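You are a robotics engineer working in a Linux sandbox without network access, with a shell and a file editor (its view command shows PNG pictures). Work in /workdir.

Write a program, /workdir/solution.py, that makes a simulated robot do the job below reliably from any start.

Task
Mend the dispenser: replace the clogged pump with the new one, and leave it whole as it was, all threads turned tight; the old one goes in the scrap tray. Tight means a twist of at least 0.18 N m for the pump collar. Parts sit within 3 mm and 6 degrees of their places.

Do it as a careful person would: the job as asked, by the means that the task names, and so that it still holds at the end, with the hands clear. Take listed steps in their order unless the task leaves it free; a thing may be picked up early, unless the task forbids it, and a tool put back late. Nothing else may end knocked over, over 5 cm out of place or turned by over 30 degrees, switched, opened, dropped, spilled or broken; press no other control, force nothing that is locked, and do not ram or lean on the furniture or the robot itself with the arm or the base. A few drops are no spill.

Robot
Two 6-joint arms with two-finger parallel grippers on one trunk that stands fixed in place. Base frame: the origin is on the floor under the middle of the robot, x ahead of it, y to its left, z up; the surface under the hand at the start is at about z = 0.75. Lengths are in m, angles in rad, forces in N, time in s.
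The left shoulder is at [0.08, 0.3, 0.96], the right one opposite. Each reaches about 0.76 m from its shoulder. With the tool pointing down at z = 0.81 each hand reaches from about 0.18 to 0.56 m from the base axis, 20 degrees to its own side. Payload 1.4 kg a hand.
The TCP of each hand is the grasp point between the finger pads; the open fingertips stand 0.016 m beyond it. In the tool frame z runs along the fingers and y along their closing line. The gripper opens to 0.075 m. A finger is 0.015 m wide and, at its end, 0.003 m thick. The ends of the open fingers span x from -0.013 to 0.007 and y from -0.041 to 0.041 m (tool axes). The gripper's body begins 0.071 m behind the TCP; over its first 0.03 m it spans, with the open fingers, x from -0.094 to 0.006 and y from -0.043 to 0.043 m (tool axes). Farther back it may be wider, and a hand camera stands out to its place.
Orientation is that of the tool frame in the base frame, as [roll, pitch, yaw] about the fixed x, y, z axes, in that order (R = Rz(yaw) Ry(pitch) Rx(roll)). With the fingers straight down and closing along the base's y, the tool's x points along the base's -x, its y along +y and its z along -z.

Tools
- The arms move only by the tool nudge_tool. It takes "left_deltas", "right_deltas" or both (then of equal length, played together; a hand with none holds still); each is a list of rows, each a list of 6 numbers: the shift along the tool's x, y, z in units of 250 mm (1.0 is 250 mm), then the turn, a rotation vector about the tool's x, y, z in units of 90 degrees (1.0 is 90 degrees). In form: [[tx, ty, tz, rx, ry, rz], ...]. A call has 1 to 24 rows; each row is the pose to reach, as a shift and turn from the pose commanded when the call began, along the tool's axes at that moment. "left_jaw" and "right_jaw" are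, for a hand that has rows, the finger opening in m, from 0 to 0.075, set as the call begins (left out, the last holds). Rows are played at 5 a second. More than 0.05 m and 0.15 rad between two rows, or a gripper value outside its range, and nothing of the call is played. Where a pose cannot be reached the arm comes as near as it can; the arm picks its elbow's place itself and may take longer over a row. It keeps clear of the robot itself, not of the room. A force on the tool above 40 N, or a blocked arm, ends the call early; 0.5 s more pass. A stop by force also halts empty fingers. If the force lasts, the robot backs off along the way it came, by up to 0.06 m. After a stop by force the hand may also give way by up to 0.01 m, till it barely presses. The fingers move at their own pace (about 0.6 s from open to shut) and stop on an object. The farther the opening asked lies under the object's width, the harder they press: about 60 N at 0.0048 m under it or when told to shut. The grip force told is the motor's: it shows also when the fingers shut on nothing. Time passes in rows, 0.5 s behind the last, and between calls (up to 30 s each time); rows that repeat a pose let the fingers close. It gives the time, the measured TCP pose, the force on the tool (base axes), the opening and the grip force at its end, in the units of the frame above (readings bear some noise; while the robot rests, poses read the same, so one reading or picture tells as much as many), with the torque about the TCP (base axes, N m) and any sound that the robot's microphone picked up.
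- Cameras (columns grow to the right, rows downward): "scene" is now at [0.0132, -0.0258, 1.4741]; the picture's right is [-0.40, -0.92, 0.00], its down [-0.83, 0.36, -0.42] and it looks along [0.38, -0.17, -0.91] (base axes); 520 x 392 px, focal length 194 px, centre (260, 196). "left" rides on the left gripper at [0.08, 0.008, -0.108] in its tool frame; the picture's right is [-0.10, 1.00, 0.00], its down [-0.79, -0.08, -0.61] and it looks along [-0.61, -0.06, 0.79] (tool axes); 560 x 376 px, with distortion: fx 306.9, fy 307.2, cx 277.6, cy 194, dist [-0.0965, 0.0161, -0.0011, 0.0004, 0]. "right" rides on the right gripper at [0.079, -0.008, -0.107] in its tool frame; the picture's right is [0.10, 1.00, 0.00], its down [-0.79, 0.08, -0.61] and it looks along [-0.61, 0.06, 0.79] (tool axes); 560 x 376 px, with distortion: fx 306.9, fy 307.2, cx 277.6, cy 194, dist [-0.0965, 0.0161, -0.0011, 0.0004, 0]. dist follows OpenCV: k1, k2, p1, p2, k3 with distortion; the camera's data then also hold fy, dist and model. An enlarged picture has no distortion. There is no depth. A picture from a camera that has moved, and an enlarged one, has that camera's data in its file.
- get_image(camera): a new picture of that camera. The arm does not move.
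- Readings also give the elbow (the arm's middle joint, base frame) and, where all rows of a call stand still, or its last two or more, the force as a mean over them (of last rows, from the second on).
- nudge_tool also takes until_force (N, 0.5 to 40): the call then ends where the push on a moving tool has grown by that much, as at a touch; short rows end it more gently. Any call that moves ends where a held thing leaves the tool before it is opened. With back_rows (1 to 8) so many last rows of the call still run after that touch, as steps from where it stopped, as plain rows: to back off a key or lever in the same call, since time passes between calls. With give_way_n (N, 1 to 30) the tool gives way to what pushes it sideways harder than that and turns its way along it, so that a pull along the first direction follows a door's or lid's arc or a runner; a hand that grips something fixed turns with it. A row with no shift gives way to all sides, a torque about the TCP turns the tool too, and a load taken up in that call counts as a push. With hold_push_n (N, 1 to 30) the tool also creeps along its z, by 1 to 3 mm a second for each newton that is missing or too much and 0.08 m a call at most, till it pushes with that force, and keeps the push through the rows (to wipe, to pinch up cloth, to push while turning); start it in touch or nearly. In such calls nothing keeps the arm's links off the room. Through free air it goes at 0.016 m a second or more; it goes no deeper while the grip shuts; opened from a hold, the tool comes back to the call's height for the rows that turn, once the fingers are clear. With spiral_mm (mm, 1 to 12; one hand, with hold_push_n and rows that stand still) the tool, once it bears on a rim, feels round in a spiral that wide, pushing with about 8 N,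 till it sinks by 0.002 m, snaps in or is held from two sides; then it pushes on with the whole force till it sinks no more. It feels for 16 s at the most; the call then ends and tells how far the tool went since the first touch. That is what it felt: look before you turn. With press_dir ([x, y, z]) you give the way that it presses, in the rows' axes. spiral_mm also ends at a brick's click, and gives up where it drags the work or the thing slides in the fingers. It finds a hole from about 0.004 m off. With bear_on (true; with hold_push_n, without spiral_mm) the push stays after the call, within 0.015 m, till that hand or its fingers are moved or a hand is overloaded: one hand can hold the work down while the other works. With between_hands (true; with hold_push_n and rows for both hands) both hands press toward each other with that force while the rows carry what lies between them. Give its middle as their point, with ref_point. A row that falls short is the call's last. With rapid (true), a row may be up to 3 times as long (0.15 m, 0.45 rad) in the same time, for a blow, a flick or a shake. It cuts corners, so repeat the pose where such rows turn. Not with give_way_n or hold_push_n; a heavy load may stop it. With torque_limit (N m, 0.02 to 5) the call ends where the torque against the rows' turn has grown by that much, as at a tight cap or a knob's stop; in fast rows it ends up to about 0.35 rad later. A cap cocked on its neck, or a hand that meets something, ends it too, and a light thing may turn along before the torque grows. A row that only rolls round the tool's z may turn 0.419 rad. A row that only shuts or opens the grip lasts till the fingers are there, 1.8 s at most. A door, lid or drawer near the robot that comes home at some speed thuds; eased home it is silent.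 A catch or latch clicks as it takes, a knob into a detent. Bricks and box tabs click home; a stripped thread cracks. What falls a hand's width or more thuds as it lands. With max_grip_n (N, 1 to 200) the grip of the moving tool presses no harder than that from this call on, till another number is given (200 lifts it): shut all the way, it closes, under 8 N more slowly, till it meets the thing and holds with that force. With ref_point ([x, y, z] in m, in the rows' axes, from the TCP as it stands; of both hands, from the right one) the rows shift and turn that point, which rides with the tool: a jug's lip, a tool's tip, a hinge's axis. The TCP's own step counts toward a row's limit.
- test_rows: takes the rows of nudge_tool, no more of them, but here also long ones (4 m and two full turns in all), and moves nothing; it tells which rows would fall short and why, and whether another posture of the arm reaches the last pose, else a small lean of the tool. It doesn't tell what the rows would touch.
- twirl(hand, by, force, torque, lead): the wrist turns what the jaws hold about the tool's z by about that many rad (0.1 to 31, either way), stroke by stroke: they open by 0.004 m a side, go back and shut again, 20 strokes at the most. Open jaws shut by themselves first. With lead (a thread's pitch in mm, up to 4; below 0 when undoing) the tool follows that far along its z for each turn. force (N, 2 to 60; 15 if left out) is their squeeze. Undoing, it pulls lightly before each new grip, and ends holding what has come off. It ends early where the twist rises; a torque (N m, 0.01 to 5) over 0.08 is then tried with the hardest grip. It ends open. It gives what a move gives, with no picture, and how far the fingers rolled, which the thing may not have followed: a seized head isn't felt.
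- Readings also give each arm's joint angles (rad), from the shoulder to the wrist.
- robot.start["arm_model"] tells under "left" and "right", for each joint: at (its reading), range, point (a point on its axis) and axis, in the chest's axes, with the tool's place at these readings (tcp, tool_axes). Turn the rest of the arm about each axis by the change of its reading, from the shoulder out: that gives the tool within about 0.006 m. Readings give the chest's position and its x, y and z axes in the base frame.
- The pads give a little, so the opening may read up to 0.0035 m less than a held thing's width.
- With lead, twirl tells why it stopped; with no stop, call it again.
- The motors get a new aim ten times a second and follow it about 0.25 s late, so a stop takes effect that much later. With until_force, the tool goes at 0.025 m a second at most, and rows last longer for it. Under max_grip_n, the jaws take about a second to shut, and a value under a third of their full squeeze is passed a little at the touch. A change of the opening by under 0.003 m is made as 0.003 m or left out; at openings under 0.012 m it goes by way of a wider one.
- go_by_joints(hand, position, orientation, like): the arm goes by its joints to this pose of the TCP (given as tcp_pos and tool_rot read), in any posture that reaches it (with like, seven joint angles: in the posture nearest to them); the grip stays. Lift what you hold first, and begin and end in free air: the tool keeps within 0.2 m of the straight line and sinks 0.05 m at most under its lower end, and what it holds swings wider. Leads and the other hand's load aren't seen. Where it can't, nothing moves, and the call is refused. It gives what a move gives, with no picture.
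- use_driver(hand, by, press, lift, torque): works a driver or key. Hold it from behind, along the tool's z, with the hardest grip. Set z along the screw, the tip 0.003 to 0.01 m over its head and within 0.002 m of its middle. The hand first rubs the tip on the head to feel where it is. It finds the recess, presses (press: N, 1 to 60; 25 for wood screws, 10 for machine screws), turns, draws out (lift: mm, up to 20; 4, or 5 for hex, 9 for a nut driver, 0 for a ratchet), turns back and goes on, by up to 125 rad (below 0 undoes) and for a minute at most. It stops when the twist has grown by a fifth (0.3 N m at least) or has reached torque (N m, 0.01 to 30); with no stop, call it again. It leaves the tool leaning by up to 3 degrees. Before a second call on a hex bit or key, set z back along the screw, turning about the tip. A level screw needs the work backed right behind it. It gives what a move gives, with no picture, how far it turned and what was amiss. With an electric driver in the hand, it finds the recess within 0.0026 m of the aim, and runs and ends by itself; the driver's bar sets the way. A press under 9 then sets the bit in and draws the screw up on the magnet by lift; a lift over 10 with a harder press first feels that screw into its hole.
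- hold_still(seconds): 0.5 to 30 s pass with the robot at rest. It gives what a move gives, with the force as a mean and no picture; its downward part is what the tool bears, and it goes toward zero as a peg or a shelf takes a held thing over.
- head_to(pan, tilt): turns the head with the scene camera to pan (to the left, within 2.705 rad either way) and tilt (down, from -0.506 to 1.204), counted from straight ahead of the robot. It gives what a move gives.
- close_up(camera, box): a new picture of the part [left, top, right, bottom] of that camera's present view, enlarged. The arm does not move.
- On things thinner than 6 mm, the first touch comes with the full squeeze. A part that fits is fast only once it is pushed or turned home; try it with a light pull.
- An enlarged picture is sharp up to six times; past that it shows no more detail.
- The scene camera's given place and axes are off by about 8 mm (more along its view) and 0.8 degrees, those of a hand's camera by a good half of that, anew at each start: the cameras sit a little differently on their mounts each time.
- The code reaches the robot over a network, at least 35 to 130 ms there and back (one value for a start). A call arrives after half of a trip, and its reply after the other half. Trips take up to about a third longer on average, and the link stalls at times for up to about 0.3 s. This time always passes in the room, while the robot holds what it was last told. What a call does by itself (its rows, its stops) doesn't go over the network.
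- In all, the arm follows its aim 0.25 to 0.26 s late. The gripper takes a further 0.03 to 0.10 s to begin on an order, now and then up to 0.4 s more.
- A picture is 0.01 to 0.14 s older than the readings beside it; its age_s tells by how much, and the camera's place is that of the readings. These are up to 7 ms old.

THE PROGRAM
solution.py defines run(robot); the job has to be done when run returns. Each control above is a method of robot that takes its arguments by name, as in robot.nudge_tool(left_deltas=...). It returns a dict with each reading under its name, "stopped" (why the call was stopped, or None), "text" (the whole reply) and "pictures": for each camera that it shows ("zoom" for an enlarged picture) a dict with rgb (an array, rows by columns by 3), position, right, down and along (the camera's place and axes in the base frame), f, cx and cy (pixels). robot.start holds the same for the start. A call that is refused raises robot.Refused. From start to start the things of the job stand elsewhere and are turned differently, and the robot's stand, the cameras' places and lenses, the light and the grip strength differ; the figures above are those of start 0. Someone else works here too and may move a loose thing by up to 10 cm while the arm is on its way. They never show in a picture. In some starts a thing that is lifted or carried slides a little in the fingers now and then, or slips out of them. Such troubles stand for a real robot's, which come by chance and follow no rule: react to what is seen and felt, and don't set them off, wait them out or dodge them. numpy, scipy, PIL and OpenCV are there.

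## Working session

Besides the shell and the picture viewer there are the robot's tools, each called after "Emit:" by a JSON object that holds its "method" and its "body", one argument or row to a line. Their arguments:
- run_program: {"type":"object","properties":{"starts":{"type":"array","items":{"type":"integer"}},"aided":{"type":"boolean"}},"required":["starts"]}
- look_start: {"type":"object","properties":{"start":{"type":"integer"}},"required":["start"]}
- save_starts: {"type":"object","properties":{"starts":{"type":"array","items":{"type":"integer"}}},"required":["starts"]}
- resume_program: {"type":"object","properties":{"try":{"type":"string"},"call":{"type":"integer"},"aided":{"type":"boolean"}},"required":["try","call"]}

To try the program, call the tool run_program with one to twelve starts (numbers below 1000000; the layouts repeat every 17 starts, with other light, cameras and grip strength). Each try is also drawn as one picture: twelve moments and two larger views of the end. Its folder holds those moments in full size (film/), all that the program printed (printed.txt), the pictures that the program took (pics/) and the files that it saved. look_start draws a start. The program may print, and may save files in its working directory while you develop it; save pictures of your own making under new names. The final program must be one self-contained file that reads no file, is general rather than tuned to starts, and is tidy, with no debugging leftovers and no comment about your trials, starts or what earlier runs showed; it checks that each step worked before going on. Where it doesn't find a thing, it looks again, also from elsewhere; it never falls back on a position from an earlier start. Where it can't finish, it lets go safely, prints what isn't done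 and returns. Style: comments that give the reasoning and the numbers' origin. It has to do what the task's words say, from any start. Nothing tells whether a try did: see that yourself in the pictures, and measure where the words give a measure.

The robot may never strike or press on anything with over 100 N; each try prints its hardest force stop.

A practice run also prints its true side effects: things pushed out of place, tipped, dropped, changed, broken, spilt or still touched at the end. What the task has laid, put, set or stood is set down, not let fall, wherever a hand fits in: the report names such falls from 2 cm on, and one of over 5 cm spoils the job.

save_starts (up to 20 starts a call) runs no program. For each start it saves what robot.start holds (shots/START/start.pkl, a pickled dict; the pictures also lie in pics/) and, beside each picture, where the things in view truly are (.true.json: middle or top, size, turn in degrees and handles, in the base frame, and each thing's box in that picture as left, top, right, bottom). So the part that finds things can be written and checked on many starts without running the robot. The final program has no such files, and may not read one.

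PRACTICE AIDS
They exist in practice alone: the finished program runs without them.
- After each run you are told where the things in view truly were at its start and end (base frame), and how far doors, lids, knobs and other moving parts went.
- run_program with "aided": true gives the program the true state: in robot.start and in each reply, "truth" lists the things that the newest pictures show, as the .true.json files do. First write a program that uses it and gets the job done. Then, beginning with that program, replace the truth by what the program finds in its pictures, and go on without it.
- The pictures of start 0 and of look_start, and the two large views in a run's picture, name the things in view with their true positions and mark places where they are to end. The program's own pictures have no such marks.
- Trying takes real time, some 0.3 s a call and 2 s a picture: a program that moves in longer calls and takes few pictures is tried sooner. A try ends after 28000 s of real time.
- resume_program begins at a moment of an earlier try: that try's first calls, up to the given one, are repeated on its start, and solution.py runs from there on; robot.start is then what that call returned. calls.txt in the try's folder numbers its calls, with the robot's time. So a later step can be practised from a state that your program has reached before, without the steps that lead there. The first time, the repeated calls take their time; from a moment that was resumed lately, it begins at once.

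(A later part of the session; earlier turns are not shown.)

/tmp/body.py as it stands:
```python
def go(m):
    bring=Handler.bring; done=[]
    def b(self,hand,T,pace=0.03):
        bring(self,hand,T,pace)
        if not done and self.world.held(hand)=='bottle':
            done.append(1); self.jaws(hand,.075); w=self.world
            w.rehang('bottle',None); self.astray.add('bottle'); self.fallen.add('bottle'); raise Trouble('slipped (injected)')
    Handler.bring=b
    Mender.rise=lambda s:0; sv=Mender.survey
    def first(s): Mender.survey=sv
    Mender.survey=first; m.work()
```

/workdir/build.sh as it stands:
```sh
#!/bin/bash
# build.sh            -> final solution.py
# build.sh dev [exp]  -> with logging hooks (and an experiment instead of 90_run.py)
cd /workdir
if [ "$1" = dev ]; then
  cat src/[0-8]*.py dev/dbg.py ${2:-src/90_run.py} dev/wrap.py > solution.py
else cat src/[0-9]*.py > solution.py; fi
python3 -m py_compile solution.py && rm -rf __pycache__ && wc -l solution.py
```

Emit:
{"method": "run_program", "body": {
  "starts": [164,165,166,167,168,169,170,171,172,173,174,178]
}}

```text
start 164: the program ran to its end; ended at 894 s after 735 calls; force stops 0; side effects: none; picture: runs/074_start164/film.png
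truly, at the start (base frame, m): hand wash dispenser middle [0.531, 0.244, 0.81], turned -48.0 degrees; pump head middle [0.528, 0.241, 0.904], turned -48.0 degrees; pump collar middle [0.531, 0.244, 0.867], turned -48.0 degrees; dust cover middle [0.531, 0.244, 0.884], turned -48.0 degrees; clogged pump middle [0.531, 0.244, 0.839], turned -48.0 degrees; disp scrap top [0.415, -0.298, 0.754], turned -118.0 degrees; scrap tray middle [0.415, -0.298, 0.759], turned -118.0 degrees; green spares tray middle [0.5, 0.4, 0.793], turned -96.0 degrees; crumpled wet wipe middle [0.644, -0.176, 0.762], its own corners [[0.578, -0.137, 0.778], [0.61, -0.213, 0.753], [0.68, -0.23, 0.77], [0.669, -0.133, 0.753]], 54% lying open; fresh wet wipe middle [0.69, -0.291, 0.76], its own corners [[0.614, -0.272, 0.76], [0.615, -0.31, 0.76], [0.765, -0.31, 0.76], [0.764, -0.272, 0.76]], 65% lying open; pack of wet wipes middle [0.69, -0.292, 0.759]; leaflet middle [0.701, 0.131, 0.883], turned -93.0 degrees; plastic basket middle [0.723, -0.243, 0.788], turned -90.0 degrees; dish cloth middle [0.593, -0.592, 0.751], its own corners [[0.498, -0.493, 0.751], [0.493, -0.681, 0.751], [0.681, -0.688, 0.751], [0.687, -0.5, 0.751]], 100% lying open; folded wet wipe middle [0.758, -0.17, 0.755], its own corners [[0.725, -0.132, 0.753], [0.724, -0.132, 0.753], [0.725, -0.133, 0.754], [0.726, -0.132, 0.754]], 27% lying open
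truly, at the end (base frame, m): hand wash dispenser middle [0.534, 0.24, 0.81], turned -50.0 degrees; new pump middle [0.533, 0.24, 0.839], turned -142.0 degrees; pump head middle [0.53, 0.237, 0.904], turned -52.0 degrees; pump collar middle [0.534, 0.24, 0.867], turned -39.0 degrees; dust cover middle [0.534, 0.24, 0.884], turned -73.0 degrees; clogged pump middle [0.417, -0.302, 0.764], turned -15.0 degrees; disp scrap top [0.414, -0.299, 0.754], turned -118.0 degrees; scrap tray middle [0.414, -0.299, 0.759], turned -118.0 degrees; green spares tray middle [0.499, 0.4, 0.793], turned -96.0 degrees; dish cloth middle [0.593, -0.592, 0.751], its own corners [[0.498, -0.493, 0.751], [0.493, -0.681, 0.751], [0.681, -0.688, 0.751], [0.687, -0.5, 0.751]], 100% lying open
truly, parts that move: spray bottle trigger turns from 0 (shut) to 20 (open) degrees: -0 at the start, -0 to -0 on the way, -0 at the end
the dispenser is mended

start 165: the program ran to its end; ended at 1179 s after 950 calls; force stops 0; side effects: none; picture: runs/074_start165/film.png
truly, at the start (base frame, m): hand wash dispenser middle [0.417, -0.098, 0.81], turned -54.0 degrees; new pump middle [0.393, 0.188, 0.826], turned -77.0 degrees; pump head middle [0.413, -0.101, 0.904], turned -54.0 degrees; pump collar middle [0.417, -0.098, 0.867], turned -54.0 degrees; dust cover middle [0.417, -0.098, 0.884], turned -54.0 degrees; disp scrap top [0.377, -0.457, 0.754], turned -99.0 degrees; green spares tray middle [0.393, 0.188, 0.793], turned -77.0 degrees; scrap tray middle [0.377, -0.457, 0.759], turned -99.0 degrees; crumpled wet wipe middle [0.594, -0.326, 0.762], its own corners [[0.528, -0.287, 0.778], [0.56, -0.363, 0.753], [0.63, -0.38, 0.77], [0.619, -0.283, 0.753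]], 54% lying open; fresh wet wipe middle [0.64, -0.441, 0.76], its own corners [[0.564, -0.422, 0.76], [0.565, -0.46, 0.76], [0.715, -0.46, 0.76], [0.714, -0.422, 0.76]], 65% lying open; pack of wet wipes middle [0.64, -0.442, 0.759]; plastic basket middle [0.673, -0.393, 0.788], turned -90.0 degrees; folded wet wipe middle [0.708, -0.32, 0.755], its own corners [[0.675, -0.282, 0.753], [0.674, -0.282, 0.753], [0.675, -0.283, 0.754], [0.676, -0.282, 0.754]], 27% lying open; leaflet middle [0.646, 0.023, 0.883], turned -90.0 degrees
truly, at the end (base frame, m): hand wash dispenser middle [0.424, -0.097, 0.81], turned -54.0 degrees; new pump middle [0.425, -0.097, 0.839], turned -73.0 degrees; pump head middle [0.422, -0.1, 0.904], turned -52.0 degrees; pump collar middle [0.424, -0.097, 0.867], turned -48.0 degrees; dust cover middle [0.424, -0.097, 0.884], turned -81.0 degrees; clogged pump middle [0.372, -0.451, 0.764], turned 172.0 degrees; disp scrap top [0.377, -0.457, 0.754], turned -99.0 degrees; scrap tray middle [0.377, -0.457, 0.759], turned -99.0 degrees; green spares tray middle [0.392, 0.189, 0.793], turned -77.0 degrees; crumpled wet wipe middle [0.594, -0.326, 0.762], its own corners [[0.528, -0.287, 0.778], [0.56, -0.363, 0.753], [0.63, -0.38, 0.77], [0.619, -0.283, 0.753]], 54% lying open
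something holds the right hand back; looking again
the dispenser is mended

start 166: the program ran to its end; ended at 944 s after 749 calls; force stops 0; side effects: none; picture: runs/074_start166/film.png
truly, at the start (base frame, m): hand wash dispenser middle [0.489, 0.082, 0.81], turned -160.0 degrees; new pump middle [0.491, 0.288, 0.826], turned -67.0 degrees; pump head middle [0.488, 0.086, 0.904], turned -160.0 degrees; pump collar middle [0.489, 0.082, 0.867], turned -160.0 degrees; dust cover middle [0.489, 0.082, 0.884], turned -160.0 degrees; clogged pump middle [0.489, 0.082, 0.839], turned -160.0 degrees; disp scrap top [0.371, -0.328, 0.754], turned -84.0 degrees; scrap tray middle [0.371, -0.328, 0.759], turned -84.0 degrees; green spares tray middle [0.491, 0.288, 0.793], turned -67.0 degrees; crumpled wet wipe middle [0.644, -0.276, 0.762], its own corners [[0.578, -0.237, 0.778], [0.61, -0.313, 0.753], [0.68, -0.33, 0.77], [0.669, -0.233, 0.753]], 54% lying open; fresh wet wipe middle [0.69, -0.391, 0.76], its own corners [[0.614, -0.372, 0.76], [0.615, -0.41, 0.76], [0.765, -0.41, 0.76], [0.764, -0.372, 0.76]], 65% lying open; pack of wet wipes middle [0.69, -0.392, 0.759]; plastic basket middle [0.723, -0.343, 0.788], turned -90.0 degrees; folded wet wipe middle [0.758, -0.27, 0.755], its own corners [[0.725, -0.232, 0.753], [0.724, -0.232, 0.753], [0.725, -0.233, 0.754], [0.726, -0.232, 0.754]], 27% lying open; leaflet middle [0.709, 0.031, 0.883], turned -91.0 degrees
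truly, at the end (base frame, m): hand wash dispenser middle [0.484, 0.076, 0.81], turned -162.0 degrees; new pump middle [0.485, 0.076, 0.839], turned -109.0 degrees; pump head middle [0.484, 0.08, 0.904], turned -160.0 degrees; pump collar middle [0.484, 0.076, 0.867], turned 121.0 degrees; dust cover middle [0.484, 0.076, 0.884], turned 167.0 degrees; clogged pump middle [0.369, -0.328, 0.764], turned 155.0 degrees; disp scrap top [0.371, -0.328, 0.754], turned -84.0 degrees; scrap tray middle [0.371, -0.328, 0.759], turned -84.0 degrees; green spares tray middle [0.49, 0.288, 0.793], turned -67.0 degrees
the dispenser is mended

start 167: the program ran to its end; ended at 959 s after 748 calls; force stops 0; side effects: none; picture: runs/074_start167/film.png
truly, at the start (base frame, m): hand wash dispenser middle [0.451, 0.198, 0.81], turned -114.0 degrees; new pump middle [0.425, 0.348, 0.826], turned -80.0 degrees; pump head middle [0.447, 0.2, 0.904], turned -114.0 degrees; pump collar middle [0.451, 0.198, 0.867], turned -114.0 degrees; dust cover middle [0.451, 0.198, 0.884], turned -114.0 degrees; disp scrap top [0.33, -0.266, 0.754], turned -120.0 degrees; scrap tray middle [0.33, -0.266, 0.759], turned -120.0 degrees; green spares tray middle [0.425, 0.348, 0.793], turned -80.0 degrees; crumpled wet wipe middle [0.594, -0.176, 0.762], its own corners [[0.528, -0.137, 0.778], [0.56, -0.213, 0.753], [0.63, -0.23, 0.77], [0.619, -0.133, 0.753]], 54% lying open; fresh wet wipe middle [0.64, -0.291, 0.76], its own corners [[0.564, -0.272, 0.76], [0.565, -0.31, 0.76], [0.715, -0.31, 0.76], [0.714, -0.272, 0.76]], 65% lying open; pack of wet wipes middle [0.64, -0.292, 0.759]; plastic basket middle [0.673, -0.243, 0.788], turned -90.0 degrees; leaflet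 middle [0.611, 0.161, 0.883], turned -90.0 degrees; dish cloth middle [0.543, -0.592, 0.751], its own corners [[0.448, -0.493, 0.751], [0.443, -0.681, 0.751], [0.631, -0.688, 0.751], [0.637, -0.5, 0.751]], 100% lying open; folded wet wipe middle [0.708, -0.17, 0.755], its own corners [[0.675, -0.132, 0.753], [0.674, -0.132, 0.753], [0.675, -0.133, 0.754], [0.676, -0.132, 0.754]], 27% lying open
truly, at the end (base frame, m): hand wash dispenser middle [0.455, 0.188, 0.81], turned -116.0 degrees; new pump middle [0.455, 0.189, 0.839], turned -73.0 degrees; pump head middle [0.45, 0.19, 0.904], turned -113.0 degrees; pump collar middle [0.455, 0.188, 0.867], turned -107.0 degrees; dust cover middle [0.455, 0.188, 0.884], turned -124.0 degrees; clogged pump middle [0.33, -0.272, 0.764], turned -46.0 degrees; disp scrap top [0.325, -0.264, 0.754], turned -119.0 degrees; green spares tray middle [0.424, 0.348, 0.793], turned -80.0 degrees; scrap tray middle [0.325, -0.264, 0.759], turned -119.0 degrees; dish cloth middle [0.543, -0.592, 0.751], its own corners [[0.448, -0.493, 0.751], [0.443, -0.681, 0.751], [0.631, -0.688, 0.751], [0.637, -0.5, 0.751]], 100% lying open
truly, parts that move: spray bottle trigger turns from 0 (shut) to 20 (open) degrees: -0 at the start, -0 to -0 on the way, -0 at the end
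the dispenser is mended

start 168: the program ran to its end; ended at 981 s after 807 calls; force stops 0; side effects: none; picture: runs/074_start168/film.png
truly, at the start (base frame, m): hand wash dispenser middle [0.394, 0.18, 0.81], turned -31.0 degrees; new pump middle [0.465, 0.445, 0.826], turned -74.0 degrees; pump head middle [0.392, 0.176, 0.904], turned -31.0 degrees; pump collar middle [0.394, 0.18, 0.867], turned -31.0 degrees; dust cover middle [0.394, 0.18, 0.884], turned -31.0 degrees; clogged pump middle [0.394, 0.18, 0.839], turned -31.0 degrees; disp scrap top [0.43, -0.233, 0.754], turned -79.0 degrees; scrap tray middle [0.43, -0.233, 0.759], turned -79.0 degrees; green spares tray middle [0.465, 0.445, 0.793], turned -74.0 degrees; leaflet middle [0.68, 0.179, 0.883], turned -86.0 degrees; fresh wet wipe middle [0.69, -0.241, 0.76], its own corners [[0.614, -0.222, 0.76], [0.615, -0.26, 0.76], [0.765, -0.26, 0.76], [0.764, -0.222, 0.76]], 65% lying open; pack of wet wipes middle [0.69, -0.242, 0.759]; crumpled wet wipe middle [0.644, -0.126, 0.762], its own corners [[0.578, -0.087, 0.778], [0.61, -0.163, 0.753], [0.68, -0.18, 0.77], [0.669, -0.083, 0.753]], 54% lying open; dish cloth middle [0.593, -0.542, 0.751], its own corners [[0.498, -0.443, 0.751], [0.493, -0.631, 0.751], [0.681, -0.638, 0.751], [0.687, -0.45, 0.751]], 100% lying open; plastic basket middle [0.723, -0.193, 0.788], turned -90.0 degrees; folded wet wipe middle [0.758, -0.12, 0.755], its own corners [[0.725, -0.082, 0.753], [0.724, -0.082, 0.753], [0.725, -0.083, 0.754], [0.726, -0.082, 0.754]], 27% lying open
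truly, at the end (base frame, m): hand wash dispenser middle [0.395, 0.185, 0.81], turned -30.0 degrees; new pump middle [0.395, 0.184, 0.839], turned -90.0 degrees; pump head middle [0.393, 0.18, 0.904], turned -28.0 degrees; pump collar middle [0.395, 0.185, 0.867], turned 101.0 degrees; dust cover middle [0.395, 0.185, 0.884], turned -78.0 degrees; clogged pump middle [0.422, -0.234, 0.764], turned -12.0 degrees; disp scrap top [0.43, -0.233, 0.754], turned -79.0 degrees; green spares tray middle [0.465, 0.445, 0.793], turned -74.0 degrees; scrap tray middle [0.43, -0.233, 0.759], turned -79.0 degrees; dish cloth middle [0.593, -0.542, 0.751], its own corners [[0.498, -0.443, 0.751], [0.493, -0.631, 0.751], [0.681, -0.638, 0.751], [0.687, -0.45, 0.751]], 100% lying open
truly, parts that move: spray bottle trigger turns from 0 (shut) to 20 (open) degrees: -0 at the start, -0 to -0 on the way, -0 at the end
the collar is not where it was; looking again
the dispenser is mended

start 169: the program ran to its end; ended at 929 s after 744 calls; force stops 0; side effects: none; picture: runs/074_start169/film.png
truly, at the start (base frame, m): hand wash dispenser middle [0.364, 0.158, 0.81], turned -74.0 degrees; new pump middle [0.429, 0.296, 0.826], turned -56.0 degrees; pump head middle [0.36, 0.157, 0.904], turned -74.0 degrees; pump collar middle [0.364, 0.158, 0.867], turned -74.0 degrees; dust cover middle [0.364, 0.158, 0.884], turned -74.0 degrees; disp scrap top [0.381, -0.265, 0.754], turned -72.0 degrees; green spares tray middle [0.429, 0.296, 0.793], turned -56.0 degrees; scrap tray middle [0.381, -0.265, 0.759], turned -72.0 degrees; crumpled wet wipe middle [0.594, -0.276, 0.762], its own corners [[0.528, -0.237, 0.778], [0.56, -0.313, 0.753],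 [0.63, -0.33, 0.77], [0.619, -0.233, 0.753]], 54% lying open; fresh wet wipe middle [0.64, -0.391, 0.76], its own corners [[0.564, -0.372, 0.76], [0.565, -0.41, 0.76], [0.715, -0.41, 0.76], [0.714, -0.372, 0.76]], 65% lying open; pack of wet wipes middle [0.64, -0.392, 0.759]; leaflet middle [0.624, 0.113, 0.883], turned -90.0 degrees; plastic basket middle [0.673, -0.343, 0.788], turned -90.0 degrees; folded wet wipe middle [0.708, -0.27, 0.755], its own corners [[0.675, -0.232, 0.753], [0.674, -0.232, 0.753], [0.675, -0.233, 0.754], [0.676, -0.232, 0.754]], 27% lying open; dish cloth middle [0.543, -0.692, 0.751], its own corners [[0.448, -0.593, 0.751], [0.443, -0.781, 0.751], [0.631, -0.788, 0.751], [0.637, -0.6, 0.751]], 100% lying open
truly, at the end (base frame, m): hand wash dispenser middle [0.365, 0.159, 0.81], turned -74.0 degrees; new pump middle [0.365, 0.158, 0.839], turned -103.0 degrees; pump head middle [0.361, 0.156, 0.904], turned -72.0 degrees; pump collar middle [0.365, 0.159, 0.867], turned -29.0 degrees; dust cover middle [0.365, 0.159, 0.884], turned -105.0 degrees; clogged pump middle [0.38, -0.269, 0.764], turned -2.0 degrees; disp scrap top [0.381, -0.265, 0.754], turned -72.0 degrees; green spares tray middle [0.428, 0.296, 0.793], turned -56.0 degrees; scrap tray middle [0.381, -0.265, 0.759], turned -72.0 degrees; crumpled wet wipe middle [0.594, -0.276, 0.762], its own corners [[0.528, -0.237, 0.778], [0.56, -0.313, 0.753], [0.63, -0.33, 0.77], [0.619, -0.233, 0.753]], 54% lying open; fresh wet wipe middle [0.64, -0.391, 0.76], its own corners [[0.564, -0.372, 0.76], [0.565, -0.41, 0.76], [0.715, -0.41, 0.76], [0.714, -0.372, 0.76]], 65% lying open; pack of wet wipes middle [0.64, -0.392, 0.759]
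the dispenser is mended

start 170: the program ran to its end; ended at 998 s after 762 calls; force stops 0; side effects: none; picture: runs/074_start170/film.png
truly, at the start (base frame, m): hand wash dispenser middle [0.384, -0.127, 0.81], turned -57.0 degrees; new pump middle [0.422, 0.195, 0.826], turned -82.0 degrees; pump head middle [0.38, -0.129, 0.904], turned -57.0 degrees; pump collar middle [0.384, -0.127, 0.867], turned -57.0 degrees; dust cover middle [0.384, -0.127, 0.884], turned -57.0 degrees; disp scrap top [0.345, -0.354, 0.754], turned -127.0 degrees; scrap tray middle [0.345, -0.354, 0.759], turned -127.0 degrees; green spares tray middle [0.422, 0.195, 0.793], turned -82.0 degrees; crumpled wet wipe middle [0.594, -0.326, 0.762], its own corners [[0.528, -0.287, 0.778], [0.56, -0.363, 0.753], [0.63, -0.38, 0.77], [0.619, -0.283, 0.753]], 54% lying open; pack of wet wipes middle [0.64, -0.442, 0.759]; plastic basket middle [0.673, -0.393, 0.788], turned -90.0 degrees; folded wet wipe middle [0.708, -0.32, 0.755], its own corners [[0.675, -0.282, 0.753], [0.674, -0.282, 0.753], [0.675, -0.283, 0.754], [0.676, -0.282, 0.754]], 27% lying open; leaflet middle [0.634, -0.027, 0.883], turned -85.0 degrees
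truly, at the end (base frame, m): hand wash dispenser middle [0.379, -0.127, 0.81], turned -57.0 degrees; new pump middle [0.38, -0.127, 0.839], turned -97.0 degrees; pump head middle [0.376, -0.129, 0.904], turned -56.0 degrees; pump collar middle [0.379, -0.127, 0.867], turned 24.0 degrees; dust cover middle [0.379, -0.127, 0.884], turned -104.0 degrees; clogged pump middle [0.343, -0.354, 0.764], turned -38.0 degrees; disp scrap top [0.345, -0.354, 0.754], turned -127.0 degrees; scrap tray middle [0.345, -0.354, 0.759], turned -127.0 degrees; green spares tray middle [0.421, 0.194, 0.793], turned -82.0 degrees; crumpled wet wipe middle [0.594, -0.326, 0.762], its own corners [[0.528, -0.287, 0.778], [0.56, -0.363, 0.753], [0.63, -0.38, 0.77], [0.619, -0.283, 0.753]], 54% lying open
the dispenser is mended

start 171: the program ran to its end; ended at 987 s after 820 calls; force stops 0; side effects: none; picture: runs/074_start171/film.png
truly, at the start (base frame, m): hand wash dispenser middle [0.407, 0.029, 0.81], turned -51.0 degrees; new pump middle [0.49, 0.33, 0.826], turned -56.0 degrees; pump head middle [0.404, 0.027, 0.904], turned -51.0 degrees; pump collar middle [0.407, 0.029, 0.867], turned -51.0 degrees; dust cover middle [0.407, 0.029, 0.884], turned -51.0 degrees; disp scrap top [0.433, -0.36, 0.754], turned -69.0 degrees; scrap tray middle [0.433, -0.36, 0.759], turned -69.0 degrees; green spares tray middle [0.49, 0.33, 0.793], turned -56.0 degrees; crumpled wet wipe middle [0.694, -0.226, 0.762], its own corners [[0.628, -0.187, 0.778], [0.66, -0.263, 0.753], [0.73, -0.28, 0.77], [0.719, -0.183, 0.753]], 54% lying open; fresh wet wipe middle [0.74, -0.341, 0.76], its own corners [[0.664, -0.322, 0.76], [0.665, -0.36, 0.76], [0.815, -0.36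, 0.76], [0.814, -0.322, 0.76]], 65% lying open; pack of wet wipes middle [0.74, -0.342, 0.759]; plastic basket middle [0.773, -0.293, 0.788], turned -90.0 degrees; leaflet middle [0.75, 0.085, 0.883], turned -85.0 degrees; folded wet wipe middle [0.808, -0.22, 0.755], its own corners [[0.775, -0.182, 0.753], [0.774, -0.182, 0.753], [0.775, -0.183, 0.754], [0.776, -0.182, 0.754]], 27% lying open; dish cloth middle [0.643, -0.642, 0.751], its own corners [[0.548, -0.543, 0.751], [0.543, -0.731, 0.751], [0.731, -0.738, 0.751], [0.737, -0.55, 0.751]], 100% lying open
truly, at the end (base frame, m): hand wash dispenser middle [0.412, 0.026, 0.81], turned -51.0 degrees; new pump middle [0.413, 0.026, 0.839], turned -72.0 degrees; pump head middle [0.409, 0.023, 0.904], turned -48.0 degrees; pump collar middle [0.412, 0.026, 0.867], turned -31.0 degrees; dust cover middle [0.412, 0.026, 0.884], turned -74.0 degrees; clogged pump middle [0.434, -0.36, 0.764], turned -178.0 degrees; disp scrap top [0.433, -0.36, 0.754], turned -69.0 degrees; scrap tray middle [0.433, -0.36, 0.759], turned -69.0 degrees; green spares tray middle [0.49, 0.33, 0.793], turned -56.0 degrees
truly, parts that move: spray bottle trigger turns from 0 (shut) to 20 (open) degrees: -0 at the start, -0 to -0 on the way, -0 at the end
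the dispenser is mended

start 172: the program ran to its end; ended at 1009 s after 786 calls; force stops 0; side effects: none; picture: runs/074_start172/film.png
truly, at the start (base frame, m): hand wash dispenser middle [0.459, 0.171, 0.81], turned -164.0 degrees; new pump middle [0.447, 0.327, 0.826], turned -67.0 degrees; pump head middle [0.458, 0.175, 0.904], turned -164.0 degrees; pump collar middle [0.459, 0.171, 0.867], turned -164.0 degrees; dust cover middle [0.459, 0.171, 0.884], turned -164.0 degrees; clogged pump middle [0.459, 0.171, 0.839], turned -164.0 degrees; disp scrap top [0.367, -0.294, 0.754], turned -105.0 degrees; green spares tray middle [0.446, 0.327, 0.793], turned -67.0 degrees; scrap tray middle [0.367, -0.294, 0.759], turned -105.0 degrees; crumpled wet wipe middle [0.644, -0.226, 0.762], its own corners [[0.578, -0.187, 0.778], [0.61, -0.263, 0.753], [0.68, -0.28, 0.77], [0.669, -0.183, 0.753]], 54% lying open; fresh wet wipe middle [0.69, -0.341, 0.76], its own corners [[0.614, -0.322, 0.76], [0.615, -0.36, 0.76], [0.765, -0.36, 0.76], [0.764, -0.322, 0.76]], 65% lying open; pack of wet wipes middle [0.69, -0.342, 0.759]; plastic basket middle [0.723, -0.293, 0.788], turned -90.0 degrees; leaflet middle [0.719, 0.16, 0.883], turned -90.0 degrees; folded wet wipe middle [0.758, -0.22, 0.755], its own corners [[0.725, -0.182, 0.753], [0.724, -0.182, 0.753], [0.725, -0.183, 0.754], [0.726, -0.182, 0.754]], 27% lying open; dish cloth middle [0.593, -0.642, 0.751], its own corners [[0.498, -0.543, 0.751], [0.493, -0.731, 0.751], [0.681, -0.738, 0.751], [0.687, -0.55, 0.751]], 100% lying open
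truly, at the end (base frame, m): hand wash dispenser middle [0.474, 0.173, 0.81], turned -164.0 degrees; new pump middle [0.474, 0.172, 0.839], turned -111.0 degrees; pump head middle [0.473, 0.176, 0.904], turned -163.0 degrees; pump collar middle [0.474, 0.173, 0.867], turned -116.0 degrees; dust cover middle [0.474, 0.173, 0.884], turned 178.0 degrees; clogged pump middle [0.366, -0.298, 0.764], turned 175.0 degrees; disp scrap top [0.367, -0.294, 0.754], turned -105.0 degrees; scrap tray middle [0.367, -0.294, 0.759], turned -105.0 degrees; green spares tray middle [0.445, 0.326, 0.793], turned -67.0 degrees
the cover is not where it was; looking again
the dispenser is mended

start 173: the program ran to its end; ended at 924 s after 735 calls; force stops 0; side effects: none; picture: runs/074_start173/film.png
truly, at the start (base frame, m): hand wash dispenser middle [0.434, -0.132, 0.81], turned -73.0 degrees; new pump middle [0.547, 0.206, 0.826], turned -64.0 degrees; pump head middle [0.43, -0.133, 0.904], turned -73.0 degrees; pump collar middle [0.434, -0.132, 0.867], turned -73.0 degrees; dust cover middle [0.434, -0.132, 0.884], turned -73.0 degrees; clogged pump middle [0.434, -0.132, 0.839], turned -73.0 degrees; disp scrap top [0.478, -0.396, 0.754], turned -74.0 degrees; scrap tray middle [0.478, -0.396, 0.759], turned -74.0 degrees; green spares tray middle [0.547, 0.206, 0.793], turned -64.0 degrees; crumpled wet wipe middle [0.694, -0.326, 0.762], its own corners [[0.628, -0.287, 0.778], [0.66, -0.363, 0.753], [0.73, -0.38, 0.77], [0.719, -0.283, 0.753]], 54% lying open; pack of wet wipes middle [0.74, -0.442, 0.759]; plastic basket middle [0.773, -0.393, 0.788], turned -90.0 degrees; folded wet wipe middle [0.808, -0.32, 0.755], its own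 corners [[0.775, -0.282, 0.753], [0.774, -0.282, 0.753], [0.775, -0.283, 0.754], [0.776, -0.282, 0.754]], 27% lying open; leaflet middle [0.754, 0.03, 0.883], turned -93.0 degrees
truly, at the end (base frame, m): hand wash dispenser middle [0.433, -0.137, 0.81], turned -75.0 degrees; new pump middle [0.433, -0.137, 0.839], turned -155.0 degrees; pump head middle [0.429, -0.139, 0.904], turned -73.0 degrees; pump collar middle [0.433, -0.137, 0.867], turned -5.0 degrees; dust cover middle [0.433, -0.137, 0.884], turned -101.0 degrees; clogged pump middle [0.473, -0.398, 0.764], turned -6.0 degrees; disp scrap top [0.478, -0.397, 0.754], turned -74.0 degrees; scrap tray middle [0.478, -0.397, 0.759], turned -74.0 degrees; green spares tray middle [0.547, 0.206, 0.793], turned -64.0 degrees
the dispenser is mended

start 174: the program ran to its end; ended at 942 s after 727 calls; force stops 0; side effects: none; picture: runs/074_start174/film.png
truly, at the start (base frame, m): hand wash dispenser middle [0.5, 0.136, 0.81], turned -47.0 degrees; pump head middle [0.496, 0.133, 0.904], turned -47.0 degrees; pump collar middle [0.5, 0.136, 0.867], turned -47.0 degrees; dust cover middle [0.5, 0.136, 0.884], turned -47.0 degrees; clogged pump middle [0.5, 0.136, 0.839], turned -47.0 degrees; disp scrap top [0.452, -0.176, 0.754], turned -101.0 degrees; green spares tray middle [0.508, 0.401, 0.793], turned -125.0 degrees; scrap tray middle [0.452, -0.176, 0.759], turned -101.0 degrees; leaflet middle [0.724, 0.231, 0.883], turned -88.0 degrees; crumpled wet wipe middle [0.694, -0.176, 0.762], its own corners [[0.628, -0.137, 0.778], [0.66, -0.213, 0.753], [0.73, -0.23, 0.77], [0.719, -0.133, 0.753]], 54% lying open; fresh wet wipe middle [0.74, -0.291, 0.76], its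 own corners [[0.664, -0.272, 0.76], [0.665, -0.31, 0.76], [0.815, -0.31, 0.76], [0.814, -0.272, 0.76]], 65% lying open; pack of wet wipes middle [0.74, -0.292, 0.759]; plastic basket middle [0.773, -0.243, 0.788], turned -90.0 degrees; dish cloth middle [0.643, -0.592, 0.751], its own corners [[0.548, -0.493, 0.751], [0.543, -0.681, 0.751], [0.731, -0.688, 0.751], [0.737, -0.5, 0.751]], 100% lying open; folded wet wipe middle [0.808, -0.17, 0.755], its own corners [[0.775, -0.132, 0.753], [0.774, -0.132, 0.753], [0.775, -0.133, 0.754], [0.776, -0.132, 0.754]], 27% lying open
truly, at the end (base frame, m): hand wash dispenser middle [0.507, 0.129, 0.81], turned -49.0 degrees; new pump middle [0.508, 0.129, 0.839], turned 110.0 degrees; pump head middle [0.505, 0.126, 0.904], turned -50.0 degrees; pump collar middle [0.507, 0.129, 0.867], turned -32.0 degrees; dust cover middle [0.507, 0.129, 0.884], turned -69.0 degrees; clogged pump middle [0.442, -0.182, 0.764], turned 12.0 degrees; disp scrap top [0.449, -0.177, 0.754], turned -100.0 degrees; green spares tray middle [0.508, 0.401, 0.793], turned -125.0 degrees; scrap tray middle [0.449, -0.177, 0.759], turned -100.0 degrees
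truly, parts that move: foot talc flip lid turns from 0 (shut) to 150 (open) degrees: -0 at the start, -0 to -0 on the way, -0 at the end
the dispenser is mended

start 178: the program ran to its end; ended at 1052 s after 844 calls; force stops 0; side effects: none; picture: runs/074_start178/film.png
truly, at the start (base frame, m): hand wash dispenser middle [0.341, -0.074, 0.81], turned -81.0 degrees; new pump middle [0.409, 0.167, 0.826], turned -57.0 degrees; pump head middle [0.337, -0.074, 0.904], turned -81.0 degrees; pump collar middle [0.341, -0.074, 0.867], turned -81.0 degrees; dust cover middle [0.341, -0.074, 0.884], turned -81.0 degrees; disp scrap top [0.332, -0.357, 0.754], turned -88.0 degrees; scrap tray middle [0.332, -0.357, 0.759], turned -88.0 degrees; green spares tray middle [0.409, 0.167, 0.793], turned -57.0 degrees; crumpled wet wipe middle [0.594, -0.326, 0.762], its own corners [[0.528, -0.287, 0.778], [0.56, -0.363, 0.753], [0.63, -0.38, 0.77], [0.619, -0.283, 0.753]], 54% lying open; pack of wet wipes middle [0.64, -0.442, 0.759]; plastic basket middle [0.673, -0.393, 0.788], turned -90.0 degrees; leaflet middle [0.643, 0.093, 0.883], turned -84.0 degrees; folded wet wipe middle [0.708, -0.32, 0.755], its own corners [[0.675, -0.282, 0.753], [0.674, -0.282, 0.753], [0.675, -0.283, 0.754], [0.676, -0.282, 0.754]], 27% lying open
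truly, at the end (base frame, m): hand wash dispenser middle [0.343, -0.078, 0.81], turned -82.0 degrees; new pump middle [0.343, -0.079, 0.839], turned -159.0 degrees; pump head middle [0.339, -0.079, 0.904], turned -81.0 degrees; pump collar middle [0.343, -0.078, 0.867], turned -87.0 degrees; dust cover middle [0.343, -0.078, 0.884], turned -113.0 degrees; clogged pump middle [0.328, -0.355, 0.764], turned -179.0 degrees; disp scrap top [0.332, -0.357, 0.754], turned -88.0 degrees; scrap tray middle [0.332, -0.357, 0.759], turned -88.0 degrees; green spares tray middle [0.408, 0.169, 0.793], turned -57.0 degrees; crumpled wet wipe middle [0.594, -0.326, 0.762], its own corners [[0.528, -0.287, 0.778], [0.56, -0.363, 0.753], [0.63, -0.38, 0.77], [0.619, -0.283, 0.753]], 54% lying open; fresh wet wipe middle [0.64, -0.441, 0.76], its own corners [[0.564, -0.422, 0.76], [0.565, -0.46, 0.76], [0.715, -0.46, 0.76], [0.714, -0.422, 0.76]], 65% lying open; pack of wet wipes middle [0.64, -0.442, 0.759]
the bottle slipped out of the left hand; looking again
the bottle slipped out of the left hand; looking again
the dispenser is mended
```

```bash
cd /workdir && grep -c "^seed" /tmp/mc_a.txt /tmp/mc_b.txt; grep -c "is mended" /tmp/mc_a.txt /tmp/mc_b.txt; cat /tmp/mc_a.txt /tmp/mc_b.txt | awk '/^seed/{s=$0;p=0;next} /is mended/||/^   [0-9]+ s/{next} {if(!p){print s;p=1} print "     " $0}' | cut -c1-190 | uniq | head -90
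```

```text
/tmp/mc_a.txt:26
/tmp/mc_b.txt:25
/tmp/mc_a.txt:25
/tmp/mc_b.txt:24
```

```bash
cd /workdir && grep -B14 -A8 "!!" runs/074_start165/log.txt | cut -c1-210; echo; grep -B7 -A4 "!!" runs/074_start178/log.txt | cut -c1-210
```

```text
 #713 t888 nudge r 1x[-3.3, -0.4, 4.2, -0.1, -0.3, 0.6]  p [335.4, 47.4, 844.0] F [-0.2, 0.7, 1.7] Mz 0.02 w 75.0 g 0 
 #714 t889 nudge r 2x[1.0, -0.2, 7.9, -0.0, 0.4, -0.1]  p [339.9, 49.8, 838.4] F [-2.6, -2.9, 1.8] Mz -0.03 w 75.0 g 0 
 #715 t890 nudge r 3x[-2.5, 0.7, 10.9, -0.4, 0.0, 0.0]  p [350.1, 57.7, 837.8] F [-1.3, -1.0, 0.5] Mz 0.0 w 75.0 g 0 
 #716 t891 nudge r 2x[2.0, -0.5, 9.1, 0.2, 0.1, -0.4]  p [354.8, 60.7, 829.3] F [-2.5, -2.0, 2.7] Mz -0.02 w 75.0 g 0 
 #717 look right x1.1 z2 1 bottle 0.86/67 collar 0.59/6 head 0.25/0 cover 0.97/9 new pump 0.60/1
 #718 t892 nudge r 1x[-1.8, 1.5, -1.2, -0.1, -0.2, 0.7]  p [356.5, 60.4, 830.1] F [-0.2, 1.7, -2.3] Mz -0.05 w 75.0 g 0 
 #719 t893 nudge r 1x[-1.5, 1.4, -0.3, 0.0, -0.1, 0.2]  p [355.4, 62.8, 831.0] F [0.6, -0.6, -0.8] Mz 0.05 w 75.0 g 0 
 #720 t894 nudge r 1x[-0.5, -1.1, -0.4, -0.0, 0.0, -0.0]  p [356.0, 62.5, 832.6] F [2.9, 1.6, -2.5] Mz 0.04 w 75.0 g 0 
 #721 t896 nudge r 1x[0.0, 0.0, 0.0, 0.0, 0.0, 0.0] {'max_grip_n': 40, 'right_jaw': 0.0} p [355.9, 62.2, 832.1] F [1.1, 0.0, 0.7] Mz 0.01 w 57.9 g 33 
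 #722 t898 nudge r 9x[-56.0, 8.4, -7.4, -0.9, -6.9, 2.5]  p [356.2, 63.4, 853.3] F [0.9, 0.0, -4.1] Mz 0.0 w 57.9 g 34 
 #723 look right x1.0 z2 2 bottle 0.87/49 collar 0.74/9 head 0.44/1 cover 0.94/9 new pump 0.33/0
>> set_down right @723 t898
 #724 t902 nudge r 14x[-5.4, -167.4, -36.1, -5.2, 0.1, -3.4]  p [431.8, -86.7, 875.8] F [0.9, 1.0, -1.7] Mz 0.0 w 52.5 g 33 
>> withdraw  @724 t902
!! TROUBLE something holds the right hand back [('carry_home', 1940), ('carry_bottle', 1925), ('set_down', 1687), ('bring', 1662), ('travel', 1237)]
 #725 t903 nudge l 1x[0.0, -0.4, -0.0, 0.0, 0.0, -0.1]  p [259.7, 418.7, 999.1] F [0.0, 0.6, 0.3] Mz 0.06 w 66.0 g 0 
 #726 t904 nudge r 2x[14.8, 1.9, -1.2, 0.1, 2.6, 1.2]  p [431.4, -86.5, 875.3] F [0.7, 0.3, -0.2] Mz -0.02 w 52.5 g 33 
 #727 t905 nudge r 1x[0.0, 0.0, 0.0, 0.0, 0.0, 0.0] {'right_jaw': 0.075} p [431.3, -87.0, 874.9] F [0.4, -0.6, -1.2] Mz 0.01 w 74.4 g 0 
 #729 t907 nudge r 7x[4.4, 1.4, -40.0, -0.2, 0.3, 0.1]  p [404.0, -110.4, 888.4] F [0.8, 0.1, -0.5] Mz -0.01 w 74.4 g 0 
 #731 t909 nudge r 9x[-55.7, 4.9, -21.9, 0.3, -0.2, 0.2]  p [403.1, -111.0, 946.6] F [0.1, 0.4, -0.6] Mz -0.03 w 74.4 g 0 
 #732 t915 nudge r 20x[50.7, -129.6, -309.0, 51.9, 35.6, 52.0]  p [259.4, -420.5, 1000.5] F [-0.1, -0.9, 1.0] Mz -0.02 w 74.4 g 0 
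>> survey  @732 t915
 #733 t916 nudge l 1x[-0.0, 0.0, 0.0, 0.0, -0.0, 0.0]  p [259.8, 418.8, 999.1] F [-0.9, -0.4, -0.2] Mz -0.01 w 66.0 g 0 

 #33 look left x1.1 z2 0 bottle 0.88/72 old pump 0.31/0 collar 0.38/0 head 0.54/3 cover 0.64/5
 #34 t55 nudge l 1x[0.6, 1.0, 1.4, -0.1, -0.2, 0.3]  p [340.4, -66.6, 837.6] F [-0.8, 1.1, 0.3] Mz -0.03 w 74.6 g 0 
 #35 t56 nudge l 1x[2.7, -1.9, -1.5, 0.5, 0.4, 0.0]  p [340.4, -65.8, 836.7] F [-0.8, 1.6, 1.2] Mz 0.06 w 74.6 g 0 
 #36 t56 nudge l 1x[1.6, -2.1, -1.2, 0.4, 0.3, -0.4]  p [337.7, -64.2, 834.7] F [-0.3, -0.2, 0.4] Mz 0.03 w 74.6 g 0 
 #37 t58 nudge l 1x[0.0, 0.0, 0.0, 0.0, 0.0, 0.0] {'max_grip_n': 40, 'left_jaw': 0.0} p [337.7, -63.8, 834.2] F [1.1, -0.5, 0.8] Mz 0.0 w 57.8 g 41 
 #38 t60 nudge l 9x[-52.3, 9.8, -12.2, -1.4, -5.8, 3.6]  p [345.9, -73.7, 873.6] F [-1.9, -0.1, 0.1] Mz 0.02 w 52.8 g 39 heard: pop
>> withdraw  @38 t60
!! TROUBLE the bottle slipped out of the left hand [('strip', 1773), ('take_off', 2024), ('steady', 1950), ('carry_to', 1930), ('carry_bottle', 1924), ('lift', 1655), ('inspect', 1624), ('feel', 1620)]
 #39 t61 nudge l 2x[11.8, -3.0, -0.5, 0.4, 1.8, -1.3]  p [346.3, -72.8, 873.3] F [1.7, -1.8, -1.7] Mz 0.06 w 52.8 g 39 
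 #40 t62 nudge l 1x[0.0, 0.0, 0.0, 0.0, 0.0, 0.0] {'left_jaw': 0.075} p [345.6, -73.2, 872.6] F [0.3, 0.1, 0.4] Mz 0.02 w 74.6 g 0 
 #42 t64 nudge l 6x[0.8, -0.5, -39.9, -0.0, 0.2, -0.2]  p [340.0, -40.4, 889.5] F [-1.0, 0.2, 0.9] Mz 0.0 w 74.6 g 0 
 #44 t66 nudge l 8x[-51.5, 0.7, -25.4, -0.1, 0.0, -0.2]  p [340.0, -40.5, 944.8] F [0.3, -0.7, -0.4] Mz -0.02 w 74.6 g 0 
--
 #74 t121 nudge l 1x[0.4, 1.7, 1.1, 0.2, -0.3, 0.1]  p [345.0, -74.0, 836.3] F [-2.0, 1.3, 0.7] Mz -0.01 w 74.6 g 0 
 #75 t122 nudge l 1x[1.5, -1.0, -1.8, 0.2, 0.0, -0.1]  p [345.6, -73.9, 837.1] F [-0.6, -1.0, 0.8] Mz 0.05 w 74.6 g 0 
 #76 t122 nudge l 1x[2.2, -1.7, -1.4, 0.1, 0.4, -0.5]  p [342.4, -71.1, 834.0] F [2.0, -2.4, -0.9] Mz -0.01 w 74.6 g 0 
 #77 t123 nudge l 1x[-2.3, 1.0, -0.2, -0.1, -0.1, 0.2]  p [342.3, -71.1, 833.7] F [-1.4, 0.2, -1.4] Mz 0.0 w 74.6 g 0 
 #78 t124 nudge l 1x[0.0, 0.0, 0.0, 0.0, 0.0, 0.0] {'max_grip_n': 40, 'left_jaw': 0.0} p [344.5, -71.2, 834.8] F [0.3, -0.2, 0.7] Mz -0.01 w 57.8 g 41 
 #79 t127 nudge l 9x[-50.6, 8.5, -11.4, -1.2, -5.7, 3.4]  p [353.5, -84.7, 879.3] F [1.4, -0.5, -0.6] Mz -0.03 w 52.3 g 40 
>> withdraw  @79 t127
!! TROUBLE the bottle slipped out of the left hand [('strip', 1773), ('take_off', 2024), ('steady', 1950), ('carry_to', 1930), ('carry_bottle', 1924), ('lift', 1655), ('inspect', 1624), ('feel', 1620)]
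 #80 t128 nudge l 1x[6.7, -2.7, 0.7, 0.2, 0.9, -0.6]  p [352.8, -84.7, 878.6] F [-0.4, -0.2, -0.2] Mz 0.01 w 52.3 g 39 
 #81 t128 nudge l 1x[0.0, 0.0, 0.0, 0.0, 0.0, 0.0] {'left_jaw': 0.075} p [352.5, -84.0, 878.0] F [-0.4, -0.8, -0.8] Mz -0.01 w 74.9 g 0 
 #83 t130 nudge l 6x[1.1, -1.3, -39.9, 0.1, 0.4, -0.2]  p [346.0, -51.2, 895.9] F [-0.1, -1.5, -1.0] Mz 0.01 w 74.9 g 0 
 #84 t137 nudge l 24x[129.7, 19.5, -474.8, -77.5, 26.1, -82.1]  p [284.3, 435.3, 1000.6] F [3.7, 0.2, 1.7] Mz 0.04 w 74.9 g 0 
```

```bash
cd /workdir && grep -B8 -A3 "!! TROUBLE the right" runs/061_start126/log.txt | cut -c1-230; for r in 070_start133 071_start150; do grep -B5 "!! TROUBLE the \(left\|bottle\)" runs/$r/log.txt | cut -c1-230; done; grep -n "bottle est" runs/074_start165/log.txt | tail -8; grep -h -A2 ">> set_down" runs/074*/log.txt | grep -c . ; grep -h -B3 -A12 ">> set_down right" runs/074_start170/log.txt | cut -c1-170 | head -20
```

```text
 #405 t565 nudge r 1x[3.4, 1.9, -0.8, -0.0, 0.0, 0.1]  p [393.7, 168.5, 900.8] F [0.3, 1.0, -0.2] Mz 0.0 w 22.9 g 0 
 #406 t566 nudge r 1x[1.2, 0.4, -1.3, 0.1, -0.1, 0.1]  p [391.9, 166.9, 897.5] F [0.7, -0.1, 0.1] Mz 0.04 w 22.9 g 0 
 #407 t567 nudge r 1x[-2.7, -0.9, -0.4, 0.1, -0.3, 0.0]  p [392.6, 167.5, 898.7] F [-0.6, -1.0, -1.6] Mz -0.02 w 22.9 g 0 
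 #408 t568 nudge r 1x[0.0, 0.0, 0.0, 0.0, 0.0, 0.0] {'max_grip_n': 15, 'right_jaw': 0.0} p [392.9, 167.6, 899.1] F [-0.1, -0.2, 0.9] Mz 0.01 w 8.1 g 13 
 #409 t572 nudge r 15x[-104.8, -5.4, -33.0, -0.3, 0.2, -0.0]  p [393.1, 168.9, 1000.3] F [0.2, -0.6, -0.2] Mz -0.04 w 8.1 g 12 
 #410 look right x1.5 z2 2 old pump 0.79/71
 #411 t575 nudge r 16x[263.6, -39.8, -212.4, -13.2, 83.0, -24.8]  p [363.7, -25.5, 892.7] F [0.4, -0.4, 0.9] Mz 0.03 w 0.0 g 13 heard: thud | stopped in row 10 (right hand): the held thing left the tool; the commanded pose is now 
>> withdraw  @411 t575
!! TROUBLE the right hand was stopped: stopped in row 10 (right hand): the held thing left the tool; the commanded pose is now the measured one [('scrap_old_pump', 2069), ('bring', 1622), ('travel', 1223), ('move', 1189), ('play',
 #412 t576 nudge l 1x[-3.9, 1.5, 0.3, -0.1, -1.0, -0.4]  p [259.6, 418.9, 999.5] F [0.7, 0.3, 0.6] Mz -0.02 w 48.0 g 0 
 #413 t576 nudge r 1x[-0.6, -0.4, -0.7, 0.1, -0.2, 0.0]  p [364.1, -25.2, 893.5] F [0.4, 0.3, -0.3] Mz -0.02 w 0.0 g 13 
 #414 t577 nudge r 1x[0.0, 0.0, 0.0, 0.0, 0.0, 0.0] {'right_jaw': 0.024} p [364.4, -25.4, 893.6] F [0.3, -0.1, 0.1] Mz -0.01 w 23.9 g 0 
 #763 t952 nudge l 1x[-1.1, 0.6, -1.6, -0.1, -0.0, 0.4]  p [369.6, 199.2, 829.5] F [0.0, -0.6, -1.7] Mz -0.06 w 75.0 g 0 
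 #764 t952 nudge l 1x[-2.0, 0.8, -0.5, -0.0, -0.4, 0.6]  p [370.3, 199.3, 831.2] F [-1.0, -1.3, -0.3] Mz 0.02 w 75.0 g 0 
 #765 t954 nudge l 1x[0.0, 0.0, 0.0, 0.0, 0.0, 0.0] {'max_grip_n': 40, 'left_jaw': 0.0} p [370.8, 199.0, 832.1] F [1.3, 0.5, -1.2] Mz 0.03 w 57.8 g 34 
 #766 t956 nudge l 7x[-37.8, 7.6, -6.6, 0.1, -3.2, 3.4]  p [377.3, 195.6, 864.4] F [-2.3, -2.3, -0.5] Mz 0.09 w 51.9 g 34 stopped in row 7 (left hand): the held thing left the tool; the commanded pose is now the measured one
>> withdraw  @766 t956
!! TROUBLE the left hand was stopped: stopped in row 7 (left hand): the held thing left the tool; the commanded pose is now the measured one [('carry_home', 1932), ('carry_bottle', 1916), ('lift', 1646), ('move', 1199), ('play', 1
 #777 look left x1.1 z2 0 bottle 0.80/66 collar 0.46/1 head 0.45/1 cover 0.93/9 new pump 0.73/3
 #778 t952 nudge l 1x[-0.2, -0.1, 1.1, 0.0, 0.2, -0.1]  p [356.3, 172.4, 835.7] F [-0.4, 1.0, 1.1] Mz -0.02 w 74.9 g 0 
 #779 t954 nudge l 1x[0.0, 0.0, 0.0, 0.0, 0.0, 0.0] {'max_grip_n': 40, 'left_jaw': 0.0} p [356.9, 172.3, 835.9] F [-1.2, 0.2, 1.5] Mz 0.01 w 57.8 g 34 
 #780 t957 nudge l 8x[-41.2, 8.6, -11.0, -0.7, -4.4, 3.2]  p [368.5, 168.1, 872.4] F [-0.2, -0.4, -2.0] Mz 0.05 w 53.1 g 30 
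>> withdraw  @780 t957
!! TROUBLE the bottle slipped out of the left hand [('carry_home', 1932), ('carry_bottle', 1916), ('lift', 1647), ('inspect', 1616), ('feel', 1612)]
818:    = bottle est [366.6, 68.8, 750.0] yaw -56 tilt 0.0
841:    = bottle est [366.0, 69.0, 750.0] yaw -56 tilt 0.0
978:    = bottle est [433.0, -79.6, 750.0] yaw -58 tilt 0.0
980:    = bottle est [433.0, -79.6, 750.0] yaw -58 tilt 0.0
1031:    = bottle est [372.9, 72.1, 750.0] yaw -55 tilt 0.0
1046:    = bottle est [372.7, 70.6, 750.0] yaw -54 tilt 0.0
1093:    = bottle est [373.3, 70.1, 750.0] yaw -52 tilt 0.0
1223:    = bottle est [435.1, -85.6, 750.0] yaw -51 tilt 0.0
251
```

```bash
cd /workdir && cat dev/resume.py; sed -n 80,110p dev/dbg.py; cat dev/wrap.py; grep -n ">> carry_bottle\|>> set_down" runs/074_start178/log.txt runs/074_start171/log.txt | cut -c1-100 | head -30
```

```text
# resume.py RUN N [body.py]: dev build that goes on from the state saved at call N of RUN
import sys,pickle,glob,base64,zlib,subprocess
d=sorted(glob.glob(f'/workdir/runs/{sys.argv[1]}*'))[0]; S=pickle.load(open(d+'/states.pkl','rb'))[int(sys.argv[2])]
body=open(sys.argv[3]).read() if len(sys.argv)>3 else 'def go(m):\n    m.rise=lambda:0; s=m.survey\n    def first(): m.survey=s\n    m.survey=first; m.work()\n'
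open('/workdir/dev/_resume.py','w').write(f"\nimport base64,zlib\nSTATE=pickle.loads(zlib.decompress(base64.b64decode({base64.b64encode(zlib.compress(S))!r})))\n{body}\ndef run(robot): go(restore(robot,STATE))\n")
subprocess.run(['/workdir/build.sh','dev','dev/_resume.py']); s=pickle.loads(S); print(d.split('/')[-1],'call',s['n']+s['base'])
    f=getattr(Mender,name)
    def g(self,*a,**k):
        if name=='steady' and self.steadied or name=='release' and not self.steadied: return f(self,*a,**k)
        label=name+' '+' '.join(x for x in a if isinstance(x,str))
        Log.say('>>',label,'@%d'%Log.n,'t%.0f'%self.world.readings.get('t',0)); Log.states.setdefault(Log.n,pickle.dumps(dict(state_of(self),base=Log.base)))
        if name=='withdraw': Log.say('!! TROUBLE',sys.exc_info()[1],[(t.name,t.lineno) for t in traceback.extract_tb(sys.exc_info()[2])if t.name not in('g','_c')][2:])
        r=f(self,*a,**k)
        if name in('survey',): tell(self,'bottle','spares','scrap')
        if name in('carry_bottle','steady'): tell(self,'bottle')
        if name in('sits_right','take_off','repark','find_attitude'): tell(self,a[0])
        if name=='locate': tell(self,a[2])
        if name=='find_nozzle': tell(self,'head','bottle')
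        return r
    setattr(Mender,name,g)
if 'Mender' in globals():
    for _n in('survey','carry_bottle','steady','take_off','park','scrap_old_pump','put_on','screw_on','release','fetch','way_on','withdraw','sits_right','set_down','unscrew','find_nozzle','aim_nozzle','make_room','find_attitude','repark','let_go','locate'):
        if hasattr(Mender,_n): _step(_n)

if 'Mender' in globals():
    _put=World.put
    def _p(self,name,parent,T,sigma):
        if sigma is World.SEATED and name in self.things and self.parent(name)=='bottle' and Log.n: Log.say('SEATED',name,untwist(inv(T)@self.between('bottle',name))*[1e3,1e3,1e3,57,57,57])
        _put(self,name,parent,T,sigma)
    World.put=_p
if 'Mender' in globals():
    _lower=Rig.lower
    def _l(self,hand,goal,*a,**k):
        r=_lower(self,hand,goal,*a,**k); Log.say('LOWER %.1f'%(r*1e3)); return r
    Rig.lower=_l
_run=run
def run(robot):
    try: _run(robot)
    except Exception:
        import traceback; Log.say(traceback.format_exc()); print(traceback.format_exc()[-600:])
    finally: Log.save()
runs/074_start178/log.txt:75:>> carry_bottle  @19 t32
runs/074_start178/log.txt:141:>> carry_bottle  @62 t100
runs/074_start178/log.txt:200:>> carry_bottle  @96 t141
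runs/074_start178/log.txt:218:>> set_down left @113 t176
runs/074_start178/log.txt:286:>> set_down left @176 t253
runs/074_start178/log.txt:326:>> set_down left @209 t292
runs/074_start178/log.txt:454:>> set_down left @332 t482
runs/074_start178/log.txt:1052:>> carry_bottle  @797 t995
runs/074_start178/log.txt:1070:>> set_down left @814 t1015
runs/074_start171/log.txt:75:>> carry_bottle  @19 t29
runs/074_start171/log.txt:93:>> set_down left @36 t56
runs/074_start171/log.txt:167:>> set_down left @104 t137
runs/074_start171/log.txt:206:>> set_down left @136 t171
runs/074_start171/log.txt:318:>> set_down left @243 t338
runs/074_start171/log.txt:997:>> carry_bottle  @774 t931
runs/074_start171/log.txt:1015:>> set_down left @791 t952
```

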